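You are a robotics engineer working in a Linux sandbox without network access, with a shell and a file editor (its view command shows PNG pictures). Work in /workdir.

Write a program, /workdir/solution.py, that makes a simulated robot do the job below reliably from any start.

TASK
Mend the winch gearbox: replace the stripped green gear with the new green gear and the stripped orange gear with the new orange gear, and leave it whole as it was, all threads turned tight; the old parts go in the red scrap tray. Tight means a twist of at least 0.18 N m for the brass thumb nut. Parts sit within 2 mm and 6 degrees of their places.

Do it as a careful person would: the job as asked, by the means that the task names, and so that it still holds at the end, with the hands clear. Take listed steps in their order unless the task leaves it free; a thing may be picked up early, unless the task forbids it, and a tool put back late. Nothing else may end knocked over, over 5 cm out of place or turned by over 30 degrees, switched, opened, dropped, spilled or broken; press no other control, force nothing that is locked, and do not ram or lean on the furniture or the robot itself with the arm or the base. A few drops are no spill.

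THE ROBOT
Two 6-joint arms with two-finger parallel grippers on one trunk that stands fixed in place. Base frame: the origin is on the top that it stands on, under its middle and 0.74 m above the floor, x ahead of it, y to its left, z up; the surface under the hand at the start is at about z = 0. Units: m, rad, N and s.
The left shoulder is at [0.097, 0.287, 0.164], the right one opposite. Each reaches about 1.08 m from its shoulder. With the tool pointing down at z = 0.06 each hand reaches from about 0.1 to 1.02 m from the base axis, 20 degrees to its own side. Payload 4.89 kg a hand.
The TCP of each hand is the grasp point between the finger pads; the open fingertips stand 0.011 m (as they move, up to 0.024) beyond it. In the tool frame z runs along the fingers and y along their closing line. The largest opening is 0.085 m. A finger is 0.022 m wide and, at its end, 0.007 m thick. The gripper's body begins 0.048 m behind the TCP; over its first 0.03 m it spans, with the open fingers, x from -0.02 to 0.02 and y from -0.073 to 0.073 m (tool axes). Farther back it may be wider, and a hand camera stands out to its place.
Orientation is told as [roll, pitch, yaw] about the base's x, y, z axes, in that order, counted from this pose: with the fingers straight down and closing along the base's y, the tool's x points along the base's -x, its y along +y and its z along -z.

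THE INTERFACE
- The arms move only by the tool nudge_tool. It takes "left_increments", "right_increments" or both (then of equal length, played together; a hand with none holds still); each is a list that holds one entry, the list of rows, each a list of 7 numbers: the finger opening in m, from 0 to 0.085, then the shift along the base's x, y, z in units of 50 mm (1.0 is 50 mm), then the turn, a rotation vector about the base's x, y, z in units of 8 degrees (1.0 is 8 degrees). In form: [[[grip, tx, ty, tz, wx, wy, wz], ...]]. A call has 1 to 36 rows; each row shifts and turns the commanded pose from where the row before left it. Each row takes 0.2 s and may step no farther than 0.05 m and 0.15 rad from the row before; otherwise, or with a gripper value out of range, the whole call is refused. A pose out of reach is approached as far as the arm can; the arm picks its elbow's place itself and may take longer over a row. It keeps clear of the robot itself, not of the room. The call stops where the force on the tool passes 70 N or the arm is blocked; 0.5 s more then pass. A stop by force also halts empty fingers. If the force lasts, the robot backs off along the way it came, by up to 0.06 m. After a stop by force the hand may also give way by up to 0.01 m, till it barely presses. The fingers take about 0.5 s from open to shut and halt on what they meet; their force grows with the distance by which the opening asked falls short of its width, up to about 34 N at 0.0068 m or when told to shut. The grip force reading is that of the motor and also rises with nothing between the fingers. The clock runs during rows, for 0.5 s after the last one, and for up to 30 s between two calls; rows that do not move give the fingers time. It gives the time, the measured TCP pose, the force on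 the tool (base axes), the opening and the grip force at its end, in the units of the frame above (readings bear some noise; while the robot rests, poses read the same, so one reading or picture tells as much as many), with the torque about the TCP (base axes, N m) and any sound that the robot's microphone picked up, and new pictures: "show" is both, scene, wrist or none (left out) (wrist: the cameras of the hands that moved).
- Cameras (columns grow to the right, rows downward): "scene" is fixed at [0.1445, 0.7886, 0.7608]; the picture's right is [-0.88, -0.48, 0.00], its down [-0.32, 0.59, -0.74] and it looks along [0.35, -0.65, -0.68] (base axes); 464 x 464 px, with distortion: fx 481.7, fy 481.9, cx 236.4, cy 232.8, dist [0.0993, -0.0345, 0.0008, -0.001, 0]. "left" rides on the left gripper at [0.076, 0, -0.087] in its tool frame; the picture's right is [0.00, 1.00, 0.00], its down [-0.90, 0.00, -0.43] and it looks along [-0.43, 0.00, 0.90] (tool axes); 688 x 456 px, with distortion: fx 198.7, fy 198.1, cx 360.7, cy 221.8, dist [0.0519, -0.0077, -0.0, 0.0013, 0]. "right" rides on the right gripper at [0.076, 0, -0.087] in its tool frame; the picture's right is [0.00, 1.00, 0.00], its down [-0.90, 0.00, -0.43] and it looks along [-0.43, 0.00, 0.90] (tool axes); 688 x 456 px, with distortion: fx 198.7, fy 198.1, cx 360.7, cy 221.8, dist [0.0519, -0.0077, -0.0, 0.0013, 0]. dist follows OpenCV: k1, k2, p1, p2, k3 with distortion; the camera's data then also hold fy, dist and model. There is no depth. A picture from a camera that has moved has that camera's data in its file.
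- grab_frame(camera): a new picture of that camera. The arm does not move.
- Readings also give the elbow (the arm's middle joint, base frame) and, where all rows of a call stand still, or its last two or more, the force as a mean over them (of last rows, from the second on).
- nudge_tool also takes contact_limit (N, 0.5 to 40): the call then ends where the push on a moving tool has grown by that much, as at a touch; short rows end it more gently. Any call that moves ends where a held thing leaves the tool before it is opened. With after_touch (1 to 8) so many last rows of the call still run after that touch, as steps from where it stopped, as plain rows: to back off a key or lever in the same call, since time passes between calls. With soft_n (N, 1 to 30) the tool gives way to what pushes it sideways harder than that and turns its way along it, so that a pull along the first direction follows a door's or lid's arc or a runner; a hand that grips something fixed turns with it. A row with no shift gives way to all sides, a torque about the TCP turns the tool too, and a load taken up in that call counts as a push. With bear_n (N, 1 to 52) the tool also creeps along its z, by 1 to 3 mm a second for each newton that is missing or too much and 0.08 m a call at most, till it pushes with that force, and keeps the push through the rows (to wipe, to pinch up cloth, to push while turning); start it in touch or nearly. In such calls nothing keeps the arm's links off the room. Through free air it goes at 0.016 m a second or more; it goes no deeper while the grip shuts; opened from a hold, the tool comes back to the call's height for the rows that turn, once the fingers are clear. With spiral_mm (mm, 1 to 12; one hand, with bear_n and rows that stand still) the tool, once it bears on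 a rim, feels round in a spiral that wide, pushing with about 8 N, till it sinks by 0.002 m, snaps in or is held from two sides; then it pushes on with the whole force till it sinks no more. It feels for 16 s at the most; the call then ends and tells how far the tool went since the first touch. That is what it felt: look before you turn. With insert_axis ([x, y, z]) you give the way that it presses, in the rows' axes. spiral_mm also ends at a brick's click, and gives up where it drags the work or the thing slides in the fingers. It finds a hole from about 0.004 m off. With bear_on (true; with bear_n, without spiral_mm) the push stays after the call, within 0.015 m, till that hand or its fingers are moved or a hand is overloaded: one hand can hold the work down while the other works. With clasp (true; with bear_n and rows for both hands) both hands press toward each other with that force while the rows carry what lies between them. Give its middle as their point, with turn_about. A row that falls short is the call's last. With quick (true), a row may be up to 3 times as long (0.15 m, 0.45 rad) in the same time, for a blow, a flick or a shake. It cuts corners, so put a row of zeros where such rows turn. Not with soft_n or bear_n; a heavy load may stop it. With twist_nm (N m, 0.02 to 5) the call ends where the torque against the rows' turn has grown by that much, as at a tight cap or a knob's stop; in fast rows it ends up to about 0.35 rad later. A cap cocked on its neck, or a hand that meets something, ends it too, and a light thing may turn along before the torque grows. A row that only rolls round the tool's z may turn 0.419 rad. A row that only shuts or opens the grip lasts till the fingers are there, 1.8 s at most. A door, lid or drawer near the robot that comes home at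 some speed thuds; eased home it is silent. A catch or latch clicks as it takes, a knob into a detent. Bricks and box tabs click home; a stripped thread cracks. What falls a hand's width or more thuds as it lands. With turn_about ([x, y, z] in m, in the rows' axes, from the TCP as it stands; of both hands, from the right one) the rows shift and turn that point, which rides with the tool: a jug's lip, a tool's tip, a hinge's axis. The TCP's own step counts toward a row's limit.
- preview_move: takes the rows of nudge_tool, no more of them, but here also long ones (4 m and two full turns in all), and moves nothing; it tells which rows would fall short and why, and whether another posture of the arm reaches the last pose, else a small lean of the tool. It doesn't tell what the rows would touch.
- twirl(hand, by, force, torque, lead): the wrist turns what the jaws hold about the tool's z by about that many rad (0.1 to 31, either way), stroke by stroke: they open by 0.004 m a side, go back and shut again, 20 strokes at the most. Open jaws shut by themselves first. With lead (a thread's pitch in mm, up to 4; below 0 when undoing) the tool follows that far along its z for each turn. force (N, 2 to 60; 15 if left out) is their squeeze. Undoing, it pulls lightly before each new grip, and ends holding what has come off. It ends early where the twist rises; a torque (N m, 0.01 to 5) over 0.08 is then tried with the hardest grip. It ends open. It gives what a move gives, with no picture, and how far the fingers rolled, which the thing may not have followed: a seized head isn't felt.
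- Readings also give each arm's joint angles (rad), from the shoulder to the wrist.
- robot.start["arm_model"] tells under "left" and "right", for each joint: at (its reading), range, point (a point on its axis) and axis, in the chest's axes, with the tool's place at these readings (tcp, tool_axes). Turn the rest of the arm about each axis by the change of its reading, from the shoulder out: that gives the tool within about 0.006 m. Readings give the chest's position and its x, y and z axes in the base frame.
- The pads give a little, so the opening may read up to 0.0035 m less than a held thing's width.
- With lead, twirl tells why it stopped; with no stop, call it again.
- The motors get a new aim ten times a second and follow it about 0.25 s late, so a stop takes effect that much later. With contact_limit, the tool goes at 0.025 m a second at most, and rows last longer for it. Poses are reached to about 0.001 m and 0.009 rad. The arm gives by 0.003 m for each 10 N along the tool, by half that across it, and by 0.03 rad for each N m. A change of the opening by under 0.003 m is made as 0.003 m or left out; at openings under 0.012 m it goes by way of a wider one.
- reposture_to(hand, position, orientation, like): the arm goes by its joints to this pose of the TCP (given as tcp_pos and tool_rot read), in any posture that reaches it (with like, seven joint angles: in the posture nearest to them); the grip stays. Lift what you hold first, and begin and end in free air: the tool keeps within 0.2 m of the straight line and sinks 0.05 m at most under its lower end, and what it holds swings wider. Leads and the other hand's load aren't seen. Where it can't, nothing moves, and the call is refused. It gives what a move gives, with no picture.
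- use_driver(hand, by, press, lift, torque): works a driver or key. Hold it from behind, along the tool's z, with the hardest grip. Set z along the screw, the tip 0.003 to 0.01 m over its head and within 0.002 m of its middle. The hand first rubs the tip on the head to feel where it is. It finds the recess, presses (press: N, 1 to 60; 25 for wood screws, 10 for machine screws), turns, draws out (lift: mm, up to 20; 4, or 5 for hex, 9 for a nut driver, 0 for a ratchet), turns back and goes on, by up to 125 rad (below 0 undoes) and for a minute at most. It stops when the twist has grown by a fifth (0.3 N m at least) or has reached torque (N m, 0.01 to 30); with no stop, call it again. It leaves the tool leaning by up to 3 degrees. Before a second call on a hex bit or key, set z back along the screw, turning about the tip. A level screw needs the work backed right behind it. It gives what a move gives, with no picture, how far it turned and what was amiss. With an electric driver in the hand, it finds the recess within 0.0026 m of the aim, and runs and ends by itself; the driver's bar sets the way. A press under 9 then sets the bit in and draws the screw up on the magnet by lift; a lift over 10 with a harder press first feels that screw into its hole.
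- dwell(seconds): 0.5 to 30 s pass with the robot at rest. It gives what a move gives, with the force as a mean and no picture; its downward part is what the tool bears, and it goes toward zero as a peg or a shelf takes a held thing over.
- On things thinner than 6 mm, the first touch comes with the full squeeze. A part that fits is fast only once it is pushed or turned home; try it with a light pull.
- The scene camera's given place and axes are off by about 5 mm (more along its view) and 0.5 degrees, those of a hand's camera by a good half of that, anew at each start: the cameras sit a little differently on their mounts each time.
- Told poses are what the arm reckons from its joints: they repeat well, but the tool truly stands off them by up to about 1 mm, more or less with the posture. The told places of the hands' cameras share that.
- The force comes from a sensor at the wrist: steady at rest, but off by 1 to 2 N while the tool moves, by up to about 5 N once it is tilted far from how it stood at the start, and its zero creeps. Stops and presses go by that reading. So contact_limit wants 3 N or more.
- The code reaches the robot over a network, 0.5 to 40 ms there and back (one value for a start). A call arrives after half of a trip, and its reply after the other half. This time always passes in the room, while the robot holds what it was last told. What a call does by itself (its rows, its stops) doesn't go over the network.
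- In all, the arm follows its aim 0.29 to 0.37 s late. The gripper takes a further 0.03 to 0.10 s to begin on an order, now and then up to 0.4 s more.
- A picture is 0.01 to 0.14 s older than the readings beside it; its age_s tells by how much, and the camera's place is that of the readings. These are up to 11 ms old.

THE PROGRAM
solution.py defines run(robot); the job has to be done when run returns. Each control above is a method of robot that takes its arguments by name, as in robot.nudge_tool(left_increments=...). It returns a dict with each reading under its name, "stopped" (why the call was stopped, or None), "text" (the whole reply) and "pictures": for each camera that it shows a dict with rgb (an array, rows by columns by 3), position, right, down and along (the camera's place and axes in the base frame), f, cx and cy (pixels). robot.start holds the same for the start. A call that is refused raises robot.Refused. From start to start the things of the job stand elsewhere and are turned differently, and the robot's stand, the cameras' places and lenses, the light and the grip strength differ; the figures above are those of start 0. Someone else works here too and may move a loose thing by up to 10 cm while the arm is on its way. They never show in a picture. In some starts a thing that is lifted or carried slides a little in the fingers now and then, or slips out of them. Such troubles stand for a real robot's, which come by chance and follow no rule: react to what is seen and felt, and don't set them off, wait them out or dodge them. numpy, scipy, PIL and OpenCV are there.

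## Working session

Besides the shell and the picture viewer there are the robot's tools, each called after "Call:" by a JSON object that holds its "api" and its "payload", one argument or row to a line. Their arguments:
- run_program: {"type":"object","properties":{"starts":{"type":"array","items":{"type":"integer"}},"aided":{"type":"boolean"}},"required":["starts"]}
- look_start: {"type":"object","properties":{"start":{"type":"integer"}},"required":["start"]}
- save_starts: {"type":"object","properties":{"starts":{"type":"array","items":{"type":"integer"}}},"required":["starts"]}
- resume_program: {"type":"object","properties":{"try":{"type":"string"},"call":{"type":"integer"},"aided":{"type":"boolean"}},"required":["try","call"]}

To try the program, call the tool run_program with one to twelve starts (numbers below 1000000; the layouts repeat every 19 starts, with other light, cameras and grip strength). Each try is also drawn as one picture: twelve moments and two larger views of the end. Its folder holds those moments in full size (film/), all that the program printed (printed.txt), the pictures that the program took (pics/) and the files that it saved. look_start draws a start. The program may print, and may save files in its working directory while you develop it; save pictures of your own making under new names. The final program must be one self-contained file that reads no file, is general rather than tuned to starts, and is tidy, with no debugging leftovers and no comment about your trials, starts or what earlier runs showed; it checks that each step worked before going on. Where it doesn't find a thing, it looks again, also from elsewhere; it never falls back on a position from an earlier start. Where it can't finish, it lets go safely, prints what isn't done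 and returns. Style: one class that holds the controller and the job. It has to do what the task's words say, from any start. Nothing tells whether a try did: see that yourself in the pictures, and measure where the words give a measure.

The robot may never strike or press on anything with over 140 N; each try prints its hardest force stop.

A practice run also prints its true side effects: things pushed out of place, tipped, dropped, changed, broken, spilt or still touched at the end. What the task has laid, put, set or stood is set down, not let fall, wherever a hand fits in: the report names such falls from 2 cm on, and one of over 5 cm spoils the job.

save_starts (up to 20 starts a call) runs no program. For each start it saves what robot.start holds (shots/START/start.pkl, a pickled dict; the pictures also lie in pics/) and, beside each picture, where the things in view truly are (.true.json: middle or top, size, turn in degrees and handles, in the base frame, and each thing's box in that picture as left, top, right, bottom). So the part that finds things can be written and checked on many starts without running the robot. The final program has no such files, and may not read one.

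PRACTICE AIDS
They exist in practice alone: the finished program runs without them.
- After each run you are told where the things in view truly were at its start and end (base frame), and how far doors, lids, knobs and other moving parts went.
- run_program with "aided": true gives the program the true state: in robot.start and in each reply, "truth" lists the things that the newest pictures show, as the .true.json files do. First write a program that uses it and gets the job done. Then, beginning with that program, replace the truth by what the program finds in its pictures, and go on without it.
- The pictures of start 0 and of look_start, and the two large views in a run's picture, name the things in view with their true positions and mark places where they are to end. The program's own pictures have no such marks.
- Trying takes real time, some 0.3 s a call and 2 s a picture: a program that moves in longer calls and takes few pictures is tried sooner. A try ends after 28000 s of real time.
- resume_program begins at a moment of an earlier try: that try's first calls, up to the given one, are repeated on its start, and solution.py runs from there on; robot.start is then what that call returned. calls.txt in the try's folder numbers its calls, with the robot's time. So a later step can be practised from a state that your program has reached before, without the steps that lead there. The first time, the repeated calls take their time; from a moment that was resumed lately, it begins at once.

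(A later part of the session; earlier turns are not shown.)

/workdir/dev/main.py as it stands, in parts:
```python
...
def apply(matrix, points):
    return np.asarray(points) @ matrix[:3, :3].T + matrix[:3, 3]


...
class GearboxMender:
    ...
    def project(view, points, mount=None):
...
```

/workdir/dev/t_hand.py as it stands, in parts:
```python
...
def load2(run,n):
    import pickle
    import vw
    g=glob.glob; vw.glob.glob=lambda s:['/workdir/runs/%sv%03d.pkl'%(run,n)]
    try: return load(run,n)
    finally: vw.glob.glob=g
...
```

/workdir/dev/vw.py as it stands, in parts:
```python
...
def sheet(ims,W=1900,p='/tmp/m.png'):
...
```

```bash
cd /workdir && sed -n 660,960p dev/main.py; cat dev/rec.py; cat dev/drop.py; cat dev/x_drop.py; cat dev/build.sh
```

```text
    def let_go(self):
        part, self.held = self.held, None
        part.pose = self.carried(part) * [1, 1, 1, 0, 0, 1]
        self.set_grip(part.width + 0.018)
        self.move(self.aim + at(z=0.04))

    def pick_up(self, part):
        """Takes a loose part from the table, looking for it again where it is not at its last place."""
        for _ in range(8):
            grip = self.choose_grip(part)
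            if grip is None:
                self.fetch(part)
                continue
            self.travel(grip + at(z=0.045), part.width + 0.02)
            view, expected = self.look(), part.pose
            if not self.measure(view, part):
                if not self.spot(view, part):
                    self.search(part)
            elif distance(part.pose, expected) < 0.01:
                turn = grip[5] - (expected if part.kind == "bar" else part.pose)[5]
                self.take(part, self.holding(part, part.pose, turn))
                self.move(self.aim + at(z=0.02), step=0.02)
                return
        raise RuntimeError(f"{part.name} does not stand where it can be taken")

    def fetch(self, part):
        """Has the right hand lay a part where the left one reaches it."""
        if self.hand == "right":
            raise RuntimeError(f"{part.name} is out of reach")
        self.change_to("right")
        self.transfer(part, self.lay_aside)
        self.change_to("left")

    def lift_off(self, part):
        """Draws a part off its pin."""
        if part.kind == "nut":
            self.unscrew(part)
        else:
            self.take(part, self.holding(part, part.pose))
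        if self.touch(part.pin_top + 0.004 - self.carried(part)[2], force=10):
            self.touch(part.pose[2] - self.carried(part)[2])
            self.let_go()
            raise InterruptedError(f"{part.name} did not come off")

    def transfer(self, part, put):
        """Takes the part from wherever it is and puts it somewhere, starting anew where that goes wrong."""
        for _ in range(8):
            try:
                if self.held is None and self.on_pin(part) and self.measure_on_pin(part):
                    self.lift_off(part)
                if self.held is None:
                    self.pick_up(part)
                return put(part)
            except InterruptedError as trouble:
                print(f"Trying again: {trouble}.")
        raise RuntimeError(f"{part.name} could not be moved")

    def set_down(self, part, pose):
        """Lowers the held part until it touches; lets go and says so if that is at the pose's height."""
        self.travel(self.carrying(part, pose + at(z=0.03)))
        self.touch(-0.04, force=4)
        if self.carried(part)[2] > pose[2] + 0.006:
            self.move(self.aim + at(z=0.03), step=0.02)
            return False
        self.let_go()
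        part.pose[2] = pose[2]
        return True

    def free_spots(self, part):
        """Poses on the bare table that suit the held part and both arms, the nearest first."""
        here = self.carried(part)
        places = grid(np.arange(0.15, 0.52, 0.01), np.arange(-0.3, 0.31, 0.01)).reshape(-1, 3)
        for place in sorted(places, key=lambda place: distance(place, here)):
            pose = at(*place, self.seat(part)[5])
            grip, points = self.carrying(part, pose), apply(frame(pose), self.footprint(part))
            if (all(distance(grip, foot) > FOOT_ROOM + 0.02 for foot in FEET.values())
                    and all(distance(place, taken) > 0.05 for taken in self.taken_spots)
                    and not self.ground(points, 0.025).any()
                    and self.clearance(grip, part.width + 0.02, 0.015) > 0
                    and self.shows(self.overview, points[None], "wood").mean() > 0.9
                    and self.reachable(grip)):
                yield pose

    def lay_aside(self, part):
        self.inspect(part)
        pose = next(self.free_spots(part), None)
        if pose is None:
            raise RuntimeError(f"there is no room to lay {part.name} aside")
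        if not self.set_down(part, pose):
            self.taken_spots.append(pose)
            raise InterruptedError(f"something lies where {part.name} was to be laid")
        self.measure(self.look(), part)

    def free_slots(self, part):
        """Places in the tray's own frame that are empty and in reach, the nearest to the arm first."""
        x, y = TRAY_HALF - 0.014 - part.half
        slots = grid(np.linspace(-x, x, 9), np.linspace(-y, y, 3), TRAY_FLOOR).reshape(-1, 3)
        for slot in sorted(slots, key=lambda slot: distance(apply(frame(self.tray), slot), FEET[self.hand])):
            pose = at(*apply(frame(self.tray), slot), self.seat(part)[5])
            if all(distance(slot, taken) > 0.058 for taken in self.taken_slots) and self.reachable(self.carrying(part, pose)):
                yield slot, pose

    def scrap(self, part):
        """Sets the held part down in the tray."""
        for _ in range(4):
            slot, pose = next(self.free_slots(part), (None, None))
            if slot is None:
                raise RuntimeError("there is no room within reach in the tray")
            self.travel(self.carrying(part, pose + at(z=0.045)))
            if not self.find_tray(self.look()) and not any(self.find_tray(view) for view in self.look_out()):
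                raise RuntimeError("the tray was not found")
            if distance(apply(frame(self.tray), slot), pose) < 0.02:
                break
        stands = self.set_down(part, at(*apply(frame(self.tray), slot), pose[5]))
        self.taken_slots.append(slot)
        if not stands:
            raise InterruptedError(f"something lies where {part.name} was to go")

    def fit_on(self, part):
        """Puts the held part on its pin, brings it home and checks that it is."""
        start = at(spin=STROKE / 2 * (part.kind == "nut"))
        self.travel(self.carrying(part, self.seat(part, part.pin_top + 0.01) + start))
        self.inspect(part)
        self.move(self.carrying(part, self.seat(part, part.pin_top + 0.004) + start))
        self.slide_down(part, THREAD_TOP if part.kind == "nut" else part.seat[2])
        if part.kind == "nut":
            self.screw_on(part)
        else:
            self.let_go()
        if not self.at_home(part):
            raise InterruptedError(f"{part.name} is not in its place")

    def slide_down(self, part, foot):
        """Feels the held part down its pin to a height, turning a gear until its teeth mesh."""
        way, idle_twist, height = 1, self.read("moment")[2], np.inf
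        for attempt in range(14):
            self.touch(foot - 0.002 - self.carried(part)[2], force=6)
            before, height = height, self.carried(part)[2]
            if height < foot + (0.004 if height > before - 0.0005 else 0.0015):
                return
            if height > part.pin_top - 0.002:
                if attempt >= 2:
                    break
                if part.kind != "bar":
                    self.move(self.aim, self.aim, bear_n=6, spiral_mm=3)
                    continue
            meshing = part.kind == "gear" and height < foot + 0.01
            self.move(self.aim + at(spin=0.04 * way * meshing), self.aim + at(spin=0.04 * way * meshing), bear_n=5)
            if way * (self.read("moment")[2] - idle_twist) < -0.05:
                way = -way
        self.touch(part.pin_top + 0.01 - self.carried(part)[2], force=15)
        raise InterruptedError(f"{part.name} did not go down its pin")

    # ---- Threads ----

    def nut_grip(self, nut, foot, turn):
        return self.holding(nut, self.seat(nut, np.clip(foot, nut.seat[2], THREAD_TOP)), turn)

    def wind(self, nut, start, end):
        """Turns the nut stroke by stroke from one height toward another; downward, only until it resists."""
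        way, loose = np.sign(end - start), nut.width + 0.006
        squeeze = 0.0 if way > 0 else nut.width - 0.005
        idle = self.read("moment")[2]
        for foot in np.arange(start, end, way * STROKE_RISE):
            begin = self.nut_grip(nut, foot, -way * STROKE / 2)
            back = [(self.aim, loose), (np.r_[begin[:5], self.aim[5]], loose), (begin, loose), (begin, squeeze)]
            if self.play(back, turn=0.4) or self.move(self.aim + way * at(z=STROKE_RISE, spin=STROKE), turn=0.4):
                self.set_grip(loose)
                self.move(self.aim + at(z=0.03))
                raise InterruptedError(f"the fingers met something at {nut.name}")
            if way < 0 and self.read("moment")[2] - idle > 0.08:
                break
        self.set_grip(loose)

    def unscrew(self, nut):
        """Winds the nut to the end of its thread and takes hold of it."""
        self.go_round(nut, self.nut_grip(nut, nut.pose[2], 0))
        self.wind(nut, nut.pose[2], THREAD_TOP + 0.0005)
        nut.pose = self.seat(nut, THREAD_TOP)
        grip = self.nut_grip(nut, THREAD_TOP, 0)
        self.move(grip)
        self.close_on(nut, grip)

    def screw_on(self, nut):
        """Starts the held nut on its thread, winds it down and tightens it."""
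        self.move(self.carrying(nut, self.seat(nut, self.carried(nut)[2]) - at(spin=STROKE / 2)), turn=0.18, bear_n=5)
        self.held, nut.pose = None, self.seat(nut, THREAD_TOP)
        self.set_grip(nut.width + 0.006)
        self.wind(nut, THREAD_TOP - STROKE_RISE, nut.seat[2] - 0.001)
        self.move(self.aim + at(z=0.03))
        if not self.at_home(nut):
            raise InterruptedError(f"{nut.name} did not run down its thread")
        self.tighten(nut)

    def tighten(self, nut):
        """Turns the nut on in small steps, with the hardest grip, until the wrist feels enough twist."""
        grip, most = self.nut_grip(nut, nut.seat[2], STROKE / 2), 0.0
        self.move(grip + at(z=0.02))
        for _ in range(4):
            self.move(grip)
            idle = self.read("moment")[2]
            self.set_grip(0.0)
            while most < WANTED_TWIST and self.aim[5] > grip[5] - STROKE:
                self.move(self.aim + at(spin=-0.025))
                most = max(most, self.read("moment")[2] - idle)
            self.set_grip(nut.width + 0.006)
            if most >= ENOUGH_TWIST:
                self.move(self.aim + at(z=0.03))
                return
        raise RuntimeError(f"{nut.name} took a twist of only {most:.2f} N m")

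    # ---- The job ----

    def survey(self):
        """Clears the arms off the work, calibrates the left camera and finds all that the job needs."""
        for hand in SIDES:
            self.take_hand(hand)
            self.move(np.r_[self.aim[:2], LOOKOUTS[0][2:3], self.aim[3:]])
        if self.move(*self.swing()):
            raise RuntimeError("the right arm is blocked")
        self.take_hand("left")
        self.overview = self.first_look()
        self.gearbox = frame(self.calibrate(self.overview))
        for part in (*self.nuts, self.bar, self.blue, *self.old_gears):
            part.pose = self.seat(part)
        self.find_leaflet(self.overview)
        if not self.find_tray(self.overview) and not any(self.find_tray(view) for view in self.look_out()):
            raise RuntimeError("the tray was not found")
        for gear in self.new_gears:
            if not self.spot(self.overview, gear):
                self.search(gear)

    def check(self):
        """Looks the finished work over from above."""
        view = next(self.look_out())
        self.find_tray(view)
        for gear in self.old_gears:
            if not (self.spot(view, gear) and self.in_tray(gear)):
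                print(f"{gear.name} is not seen in the tray")

    def withdraw(self):
        """Sets down what is still held and lifts the hand clear."""
        try:
            if self.held:
                self.transfer(self.held, self.lay_aside)
            self.move(self.aim + at(z=0.05))
            self.travel(LOOKOUTS[0], WIDE_OPEN)
        except (InterruptedError, RuntimeError, self.robot.Refused) as trouble:
            print(f"The hand could not be taken clear: {trouble}.")

    def steps(self):
        moves = [("take off", part, self.lay_aside) for part in (*self.nuts, self.bar, self.blue)]
        moves += [("scrap", gear, self.scrap) for gear in self.old_gears]
        moves += [("fit", part, self.fit_on) for part in (*self.new_gears, self.blue, self.bar, *self.nuts)]
        return [("find the things", self.survey, ()),
                *((f"{verb} {part.name}", self.transfer, (part, put)) for verb, part, put in moves),
                ("check the work", self.check, ())]

    def run(self):
        steps = self.steps()
        for number, (_, action, arguments) in enumerate(steps):
            try:
                action(*arguments)
            except (InterruptedError, RuntimeError, self.robot.Refused) as trouble:
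                print(f"Stopped: {trouble}. Not done: {', '.join(step[0] for step in steps[number:])}.")
                self.withdraw()
                return
        print("The gearbox is mended.")


def run(robot):
    GearboxMender(robot).run()


# ======== DEV RECORDER (not part of the final program) ========
import pickle as _pk, traceback as _tb, time as _time
np.set_printoptions(precision=4, suppress=True, linewidth=250)
_LOG = open('log.txt', 'w')
def _log(*a): print(*a, file=_LOG, flush=True)
def _p(p): return 'None' if p is None else '[%.1f %.1f %.1f | %.1f %.1f %.1f]' % (*(np.asarray(p[:3]) * 1e3), *np.degrees(p[3:6]))
class _Rob:
    def __init__(s, r): s.r = r; s.start = r.start; s.Refused = r.Refused; s.n = 0; s.truth = {}; s.stops = 0; s.clock = 0
    def __getattr__(s, name):
        f = getattr(s.r, name)
        def call(**k):
            s.n += 1
            try: r = f(**k)
            except s.Refused as e: _log('REFUSED', name, e, k); raise
            if name == 'preview_move':
                if 'every row is in reach' not in r: _log('  #%d preview NO' % s.n, r['text'][:200].replace('\n', ' '))
                return r
            if name == 'grab_frame':
                s.lastpic = r
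                for t in r.get('truth', []):
                    key = t['name']; c = t.get('centre') or t.get('top')
                    if 'maze' in key.lower(): continue
                    val = (c, t.get('yaw'), t.get('tilt'), t.get('foot_top_z'))
                    old = s.truth.setdefault(key, [])
                    if val not in old[-2:] or (val != old[-1] and 'nut' not in key): old.append(val); _log('      T', key, *val)
                return r
            h = 'left' if 'left_increments' in k or k.get('hand') == 'left' else 'right'
            rows = k.get(h + '_increments', [[]])[0]; s.clock = r['clock']
            extra = {a: b for a, b in r.items() if not (a.startswith(('left_', 'right_', 'chest', 'stopped')) or a in ('text', 'clock', 'pictures', 'truth') or 'joints allow' in a)}
            _log('  #%d t=%.1f' % (s.n, r['clock']), h[0], 'n%d' % len(rows), ' '.join('%s=%s' % (a[:6], b) for a, b in k.items() if 'incre' not in a), _p(np.r_[r[h + '_tcp_pos'], r[h + '_tool_rot']]), 'F', r[h + '_contact_force'], 'Mz', r[h + '_moment'][2], 'op', r[h + '_opening'], r[h + '_grasp_force'], 'STOP ' + r['stopped'][:120] if r['stopped'] else '', extra or '')
            return r
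        return call
class _Dev(GearboxMender):
    nv = 0
    def look(s):
        v = super().look(); s.nv += 1
        _log('    VIEW %d' % s.nv)
        _pk.dump(dict(lens=v.lens, hand=v.hand, opening=v.opening, mount=v.eye.mount, white=v.eye.white, truth=s.robot.lastpic.get('truth'), which=s.hand, gearbox=s.gearbox, leaflet=s.leaflet, tray=s.tray, held=s.held and s.held.name, parts={p.name: (p.pose, p.grasp) for p in s.parts}), open('v%03d.pkl' % s.nv, 'wb'))
        return v
    def play(s, w, *a, **k):
        r = super().play(w, *a, **k); m = s.tool() - w[-1][0]
        if not r and 'bear_n' not in k: s.misses.append((s.robot.n, *m, *s.read('contact_force'), s.robot.stops))
        else: s.robot.stops += 1
        return r
    misses = []
    def scan(s, *a, **k):
        t = _time.process_time(); r = super().scan(*a, **k); _log('      scan n%d %.2f' % (len(a[1]), r[0]), _p(r[1]), 'cpu %.1f' % (_time.process_time() - t)); return r
    def fit(s, *a, **k):
        r = super().fit(*a, **k); _log('      fit n%d %.2f' % (len(a[1]), r[0]), _p(r[1])); return r
def _wrap(name):
    f = getattr(GearboxMender, name)
    def g(s, *a, **k):
        _log('>', name, *[getattr(x, 'name', getattr(x, '__name__', None)) or (_p(x) if np.shape(x) == (6,) else x if isinstance(x, (str, float)) else '') for x in a], '(call %d)' % s.robot.n)
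        try: r = f(s, *a, **k)
        except (InterruptedError, RuntimeError) as e: _log('<!', name, repr(e)); raise
        if name in ('spot', 'inspect', 'measure_on_pin', 'measure'):
            p = [x for x in a if hasattr(x, 'grasp')][0]; _log('<', name, r if isinstance(r, (bool, np.bool_)) else '', _p(p.grasp if name == 'inspect' else p.pose))
        return r
    g.__name__ = name
    setattr(_Dev, name, g)
for _n in 'survey calibrate change_to find_tray spot search measure measure_on_pin inspect close_on let_go pick_up fetch lift_off transfer set_down lay_aside scrap fit_on slide_down unscrew screw_on tighten check withdraw'.split() + globals().get('_MORE', []):
    if hasattr(GearboxMender, _n): _wrap(_n)
def run(robot):
    r = _Rob(robot)
    try: _Dev(r).run()
    except Exception: _log(_tb.format_exc()); print(_tb.format_exc()[-1500:])
    np.save('misses.npy', np.array(_Dev.misses))
    print('clock', r.clock, 'calls', r.n)

# ======== DEV: emulated drops ========
class _DropRob(_Rob):
    """Opens the fingers some time after a chosen grasp."""
    due = None
    def nudge_tool(s, **k):
        call = _Rob.__getattr__(s, 'nudge_tool')
        key = [a for a in k if 'incre' in a][0]; rows = k[key][0]
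        if s.due is not None and 'bear_n' not in k and s.clock + 0.2 * len(rows) + 0.3 > s.due:
            n = int(np.clip((s.due - s.clock) / 0.2, 0, len(rows) - 1)); s.due = None
            rows = [list(r) for r in rows[:n + 3]]
            for r in rows[n:]: r[0] = s.width + 0.01
            _log('DROP at row', n)
            call(**{**k, key: [rows]})
            r = call(**{key: [[[0.0] * 7]]}); r['stopped'] = 'the held thing left the tool'
            return r
        return call(**k)
class _DropDev(_Dev):
    def wants_drop(s, part): return False
    def close_on(s, part, *a):
        super().close_on(part, *a)
        if s.wants_drop(part): s.robot.due, s.robot.width = s.robot.clock + s.rng.uniform(0.8, 3.8), part.width
    def let_go(s, *a):
        s.robot.due = None; super().let_go(*a)
    def screw_on(s, *a):
        s.robot.due = None; super().screw_on(*a)
def _seed(robot): return int(robot.start['pictures']['left']['rgb'].astype(int).sum())

class _Stat(_DropDev):
    def wants_drop(s, part): return (s.putting == 'fit_on') == s.late or (part in s.new_gears and s.putting == 'fit_on')
    def transfer(s, part, put):
        s.putting = put.__name__
        if part.pose is None: return
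        try:
            if s.on_pin(part) and s.measure_on_pin(part): s.lift_off(part)
            if s.held is None: s.pick_up(part)
            put(part)
        except (InterruptedError, RuntimeError) as e:
            if 'slipped' not in str(e): raise RuntimeError(e)
            where = apply(np.linalg.inv(s.gearbox), s.carried(part)[:3]); part.pose = None
            s.move(s.aim + at(z=0.05)); s.travel(at(*s.aim[:2], 0.22, -np.pi / 2), WIDE_OPEN); s.robot.dwell(seconds=2); s.look()
            s.travel(LOOKOUTS[0]); s.look()
            name = {'nut': 'brass thumb nut', 'bar': 'bearing bar'}.get(part.kind) or ('' if part.sound else 'stripped ') + part.colour + ' gear'
            out = ['%s tilt %s z %s' % (np.round(apply(np.linalg.inv(s.gearbox), t['centre'])[:2] * 1e3), t['tilt'], t['foot_top_z']) for t in s.robot.lastpic['truth'] if t['name'] == name]
            _log('RESULT', s.nv - 1, part.name, s.putting, 'from', np.round(where * 1e3), '->', *out)
def run(robot):
    r = _DropRob(robot); m = _Stat(r); m.rng = np.random.default_rng(_seed(robot)); m.late = m.rng.random() < 0.5
    try: m.run()
    except Exception: _log(_tb.format_exc()); print(_tb.format_exc()[-1500:])
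#!/bin/sh
cd /workdir
if [ "$1" = final ]; then cp dev/main.py solution.py; else cat dev/main.py dev/rec.py > solution.py; fi
```

```bash
cd /workdir && grep -h RESULT runs/017_*/log.txt | cut -c1-190 | sort -k3,5 | awk '{$1="";$2="";print}'; cat dev/vw.py; cat dev/t_hand.py; cat dev/ev.sh
```

```text
  the bearing bar lay_aside from [ 0. 0. 66.] -> [ 1. -0.] tilt 0 z [0.066, 0.086]
  the bearing bar lay_aside from [ 0. 0. 66.] -> [ 2. -0.] tilt 0 z [0.085, 0.105]
  the bearing bar lay_aside from [ 0. 0. 87.] -> [ 0. -0.] tilt 0 z [0.066, 0.086]
  the bearing bar lay_aside from [-0. -1. 72.] -> [ 0. -0.] tilt 0 z [0.066, 0.086]
  the bearing bar fit_on from [ -1. 11. 100.] -> [-11. 85.] tilt 0 z [0.0, 0.02]
  the bearing bar fit_on from [ 2. 55. 65.] -> [ 5. 92.] tilt 0 z [0.0, 0.02]
  the bearing bar fit_on from [ 3. 76. 56.] -> [ 3. 110.] tilt 0 z [0.0, 0.02]
  the bearing bar fit_on from [ 84. -54. 75.] -> [123. -80.] tilt 0 z [0.0, 0.02]
  the bearing bar fit_on from [193. -72. 30.] -> [214. -80.] tilt 0 z [0.0, 0.02]
  the bearing bar fit_on from [ 3. -78. 43.] -> [ 5. -110.] tilt 0 z [0.0, 0.02]
  the bearing bar fit_on from [-1. -1. 94.] -> [-7. 81.] tilt 178 z [-0.005, 0.022]
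  the blue gear fit_on from [ 10. -64. 75.] -> [ 29. -86.] tilt 0 z [0.0, 0.016]
  the blue gear fit_on from [ 22. -91. 50.] -> [ 35. -109.] tilt 0 z [0.0, 0.016]
  the blue gear fit_on from [-46. -78. 62.] -> [ -44. -103.] tilt 0 z [0.0, 0.016]
  the blue gear fit_on from [-49. -0. 84.] -> [ -47. -107.] tilt 180 z [0.0, 0.016]
  the blue gear fit_on from [95. 93. 55.] -> [130. 121.] tilt 0 z [0.0, 0.016]
  the blue gear fit_on from [-42. -66. 75.] -> [ -38. -109.] tilt 0 z [0.0, 0.016]
  the blue gear fit_on from [-50. -0. 84.] -> [-45. 33.] tilt 55 z [0.007, 0.065]
  the blue gear fit_on from [-57. -33. 101.] -> [-64. -67.] tilt 0 z [0.0, 0.016]
  the first nut lay_aside from [165. 0. 17.] -> [162. 2.] tilt 0 z [0.0, 0.015] [-90. 0.] tilt 0 z [0.071, 0.086]
  the first nut fit_on from [145. -1. 55.] -> [156. 3.] tilt 0 z [0.0, 0.015] [-155. -81.] tilt 0 z [0.0, 0.015]
  the first nut fit_on from [146. 0. 55.] -> [156. 15.] tilt 0 z [0.0, 0.015] [-154. -82.] tilt 0 z [0.0, 0.015]
  the first nut fit_on from [89. -0. 94.] -> [287. 18.] tilt 180 z [0.0, 0.015] [-156. -80.] tilt 0 z [0.0, 0.015]
  the first nut fit_on from [127. 0. 88.] -> [143. 2.] tilt 0 z [0.0, 0.015] [-157. -80.] tilt 0 z [0.0, 0.015]
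  the first nut fit_on from [89. 0. 94.] -> [338. 355.] tilt 90 z [-0.001, 0.027] [-155. -80.] tilt 0 z [0.0, 0.015]
  the first nut lay_aside from [89. 0. 88.] -> [90. -0.] tilt 0 z [0.077, 0.092] [-89. -0.] tilt 0 z [0.071, 0.086]
  the first nut lay_aside from [89. -1. 87.] -> [89. -0.] tilt 0 z [0.077, 0.092] [-90. 0.] tilt 0 z [0.071, 0.086]
  the first nut lay_aside from [137. 6. 89.] -> [89. -0.] tilt 0 z [0.077, 0.092] [-90. -0.] tilt 0 z [0.071, 0.086]
  the first nut lay_aside from [156. -44. 64.] -> [235. -9.] tilt 160 z [-0.001, 0.024] [-90. -0.] tilt 0 z [0.071, 0.086]
  the new green gear fit_on from [ -6. -35. 100.] -> [-25. -66.] tilt 12 z [-0.002, 0.046]
  the new green gear fit_on from [ 35. -79. 63.] -> [ 37. -97.] tilt 0 z [0.0, 0.034]
  the new green gear fit_on from [ 49. 143. 35.] -> [ 54. 176.] tilt 0 z [0.0, 0.034]
  the new green gear fit_on from [ 62. 43. 100.] -> [38. 91.] tilt 117 z [-0.021, 0.058]
  the new green gear fit_on from [ 91. -44. 100.] -> [124. -67.] tilt 0 z [0.0, 0.034]
  the new green gear fit_on from [23. -0. 84.] -> [ 45. 138.] tilt 0 z [0.0, 0.034]
  the new green gear fit_on from [ 54. -81. 55.] -> [ 62. -101.] tilt 0 z [0.0, 0.034]
  the new orange gear fit_on from [ 43. -11. 100.] -> [ 64. -96.] tilt 49 z [-0.008, 0.063]
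  the new orange gear fit_on from [ 99. -21. 100.] -> [141. -29.] tilt 12 z [-0.002, 0.038]
  the new orange gear fit_on from [-23. -60. 88.] -> [-29. -98.] tilt 0 z [0.0, 0.025]
  the new orange gear fit_on from [-27. -83. 55.] -> [ -32. -104.] tilt 0 z [0.0, 0.025]
  the new orange gear fit_on from [181. -32. 50.] -> [218. -39.] tilt 0 z [0.0, 0.025]
  the new orange gear fit_on from [-32. 148. 20.] -> [-32. 176.] tilt 0 z [0.0, 0.025]
  the new orange gear fit_on from [31. -9. 99.] -> [ 144. -110.] tilt 0 z [0.0, 0.025]
  the second nut lay_aside from [-89. 0. 89.] -> [90. -0.] tilt 0 z [0.077, 0.092] [-89. -0.] tilt 0 z [0.077, 0.092]
  the second nut lay_aside from [-105. -18. 101.] -> [89. -0.] tilt 0 z [0.077, 0.092] [-90. 0.] tilt 0 z [0.077, 0.092]
  the second nut lay_aside from [-102. -16. 101.] -> [89. -0.] tilt 0 z [0.077, 0.092] [-90. -0.] tilt 0 z [0.077, 0.092]
  the second nut lay_aside from [-135. -56. 85.] -> [235. -9.] tilt 160 z [-0.001, 0.024] [-144. -92.] tilt 0 z [0.0, 0.015]
  the second nut fit_on from [-118. -34. 100.] -> [287. 18.] tilt 180 z [0.0, 0.015] [-107. -93.] tilt 180 z [0.0, 0.015]
  the second nut fit_on from [-123. -40. 88.] -> [162. 2.] tilt 0 z [0.0, 0.015] [-142. -31.] tilt 0 z [0.0, 0.015]
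  the second nut fit_on from [-127. -46. 75.] -> [156. 3.] tilt 0 z [0.0, 0.015] [-143. -29.] tilt 180 z [0.0, 0.015]
  the second nut fit_on from [-141. -63. 43.] -> [156. 15.] tilt 0 z [0.0, 0.015] [-154. -81.] tilt 0 z [0.0, 0.015]
  the second nut fit_on from [-132. -52. 65.] -> [338. 355.] tilt 90 z [-0.001, 0.027] [-149. -59.] tilt 0 z [0.0, 0.015]
  the second nut fit_on from [-142. -62. 43.] -> [143. 2.] tilt 0 z [0.0, 0.015] [-156. -79.] tilt 0 z [0.0, 0.015]
import sys,pickle,glob; sys.path.insert(0,'/workdir/dev')
from main import *
np.set_printoptions(precision=3,suppress=True,linewidth=200)
class Fake:
    Refused=Exception; start={}
def P(p): return 'None' if p is None else '[%.1f %.1f %.1f | %.1f %.1f %.1f]' % (*(np.asarray(p[:3]) * 1e3), *np.degrees(p[3:6]))
def load(run,n):
    d=pickle.load(open(glob.glob('/workdir/runs/%s*/v%03d.pkl'%(run,n))[0],'rb'))
    m=GearboxMender(Fake()); m.hand=d['which']; m.gearbox,m.leaflet,m.tray=d['gearbox'],d['leaflet'],d['tray']
    eye=m.eyes[m.hand]=SimpleNamespace(mount=d['mount'],white=d['white'])
    for p in m.parts:
        p.pose,p.grasp=d['parts'].get(p.name,(None,None))
        if p.name==d['held']: m.held=p
    v=SimpleNamespace(raw=d['lens']['rgb'],rgb=cv2.GaussianBlur(d['lens']['rgb'].astype('f4'),(0,0),0.6)/d['white'],lens=d['lens'],hand=d['hand'],opening=d['opening'],eye=eye,truth=d['truth'],tag='%s/%d'%(run,n))
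    return m,v
def draw(m,v,outline,matrix,z=3,pad=12):
    im=cv2.resize(v.raw,None,fx=z,fy=z,interpolation=cv2.INTER_CUBIC)
    Q=apply(matrix,m.silhouette(v,outline,matrix)); uv=m.project(v,Q); ok=m.visible(v,Q)
    for p,k in zip(uv,ok): cv2.circle(im,tuple(np.int32(((p+0.5)*z-0.5)*16)),14,(0,255,255) if k else (255,0,255),-1,cv2.LINE_AA,4)
    a=np.maximum((uv.min(0)-pad)*z,0).astype(int); b=((uv.max(0)+pad)*z).astype(int)
    return im[a[1]:b[1],a[0]:b[0]]
def crop(v,r=(0,0,688,456),z=1):
    im=cv2.resize(v.raw[r[1]:r[3],r[0]:r[2]],None,fx=z,fy=z,interpolation=cv2.INTER_CUBIC); cv2.putText(im,v.tag,(4,14),0,0.5,(255,255,0),1); return im
def sheet(ims,W=1900,p='/tmp/m.png'):
    rows=[[]]
    for i in ims:
        if i.size==0: continue
        if sum(j.shape[1] for j in rows[-1])+i.shape[1]>W and rows[-1]: rows.append([])
        rows[-1].append(i[:,:W])
    out=[]; W=max(sum(i.shape[1] for i in r) for r in rows)
    for r in rows:
        h=max(i.shape[0] for i in r); o=np.hstack([cv2.copyMakeBorder(i,0,h-i.shape[0],0,0,0) for i in r]); out.append(cv2.copyMakeBorder(o,0,0,0,W-o.shape[1],0))
    cv2.imwrite(p,np.vstack(out)[:,:,::-1])
if __name__=='__main__':
    import argparse
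    a=argparse.ArgumentParser(); a.add_argument('v',nargs='+'); a.add_argument('-z',type=float,default=0.9); a.add_argument('-r',default='0,0,688,456'); a=a.parse_args()
    ims=[]
    for s in a.v:
        run,ns=s.split(':')
        ims+=[crop(load(run,int(n))[1],list(map(int,a.r.split(','))),a.z) for n in ns.split(',')]
    sheet(ims)
"""In-hand fits against truth. usage: t_hand.py RUN..."""
import sys,glob,re; sys.path.insert(0,'/workdir/dev')
from vw import *
NAMES={'nut':'brass thumb nut','bar':'bearing bar'}
def tname(p): return NAMES.get(p.kind) or ('' if p.sound else 'stripped ')+p.colour+' gear'
def true_place(v,p,near):
    c=[t for t in v.truth if t['name']==tname(p)]
    if not c: return None
    def foot(t):
        m=t.get('centre') or t.get('top'); return np.array([m[0],m[1],np.mean(t['foot_top_z'])-p.height/2 if 0 else m[2]-p.height/2])
    t=min(c,key=lambda t:np.linalg.norm(foot(t)-near)); return foot(t),t
def views(runs,step):
    for f in sorted(sum([glob.glob('/workdir/runs/%s*/log.txt'%a) for a in runs],[])):
        run=f.split('/')[-2]; cur=None; last=None
        for l in open(f):
            m=re.match(r'> (\w+) +(the [a-z ]+?) *\(',l)
            m2=re.match(r' +VIEW (\d+)',l)
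            if m2:
                last=int(m2[1])
                if cur: yield run+'/',last,cur; cur=None
            if m and m[1]==step:
                if step=='measure': yield run+'/',last,m[2]
                else: cur=m[2]
def load2(run,n):
    import pickle
    import vw
    g=glob.glob; vw.glob.glob=lambda s:['/workdir/runs/%sv%03d.pkl'%(run,n)]
    try: return load(run,n)
    finally: vw.glob.glob=g
if __name__=='__main__':
    for run,n,name in sorted(views(sys.argv[1:],'inspect'),key=lambda x:x[2]):
        m,v=load2(run,n); p=m.held
        r=true_place(v,p,v.hand[:3,3])
        if r is None: print(run,n,name,'no truth'); continue
        loc=apply(np.linalg.inv(v.hand),r[0])*1e3
        _, pose = m.scan(v, p.outline[::2], m.phases(p, p.grasp), (0.006, 0.001, 0), 0.001, v.hand)
        q, pose = m.fit([v], p.outline, pose, at(0.003, 0.003, 0, 0.05), v.hand)
        q2, slid = m.fit([v], p.outline, pose, [0.003, 0.003, 0.003, 0, 0.1, 0.05], v.hand)
        print(run[4:],n,name[4:],'true %.1f %.1f %.1f tilt %s'%(*loc,r[1].get('tilt')),'| fixed %.1f %.1f %.1f q%.2f | free %.1f %.1f %.1f %.1f q%.2f'%(*pose[:3]*1e3,q,*slid[:3]*1e3,np.degrees(slid[4]),q2))
#!/bin/sh
grep -B${3:-12} -A${4:-12} -m${5:-1} "$2" runs/$1/log.txt | cut -c1-${6:-170}
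```

```bash
cd /workdir && cat > /tmp/g.py <<'E'
import sys; sys.path.insert(0,'/workdir/dev')
from t_hand import *
import glob
ims=[]
run='016_start19/'
for n in (3,5,6):
    m,v=load2(run,n); m2,_=load2(run,9); v.eye.mount=m2.eyes['left'].mount; G=m2.gearbox
    im=cv2.resize(v.raw,None,fx=2.5,fy=2.5,interpolation=cv2.INTER_CUBIC)
    for (cx,cy),(hx,hy),top in (((0,0.012),(0.118,0.052),0.01),((0.0595,0.022),(0.014,0.035),0.04),((0,0),(0.096,0.007),0.085)):
        c=np.array([[cx+a*hx,cy+b*hy,top] for a,b in((-1,-1),(1,-1),(1,1),(-1,1))])
        uv=m.project(v,apply(G,c)); cv2.polylines(im,[np.int32((uv+0.5)*2.5)],True,(255,255,0),1,cv2.LINE_AA)
    c=m.project(v,apply(G,np.array([[0,0.01,0.03]])))[0]*2.5
    a=np.maximum(c-[310,330],0).astype(int); ims.append(im[a[1]:a[1]+660,a[0]:a[0]+620])
sheet(ims)
E
python3 /tmp/g.py
```

```text
(no output)
```

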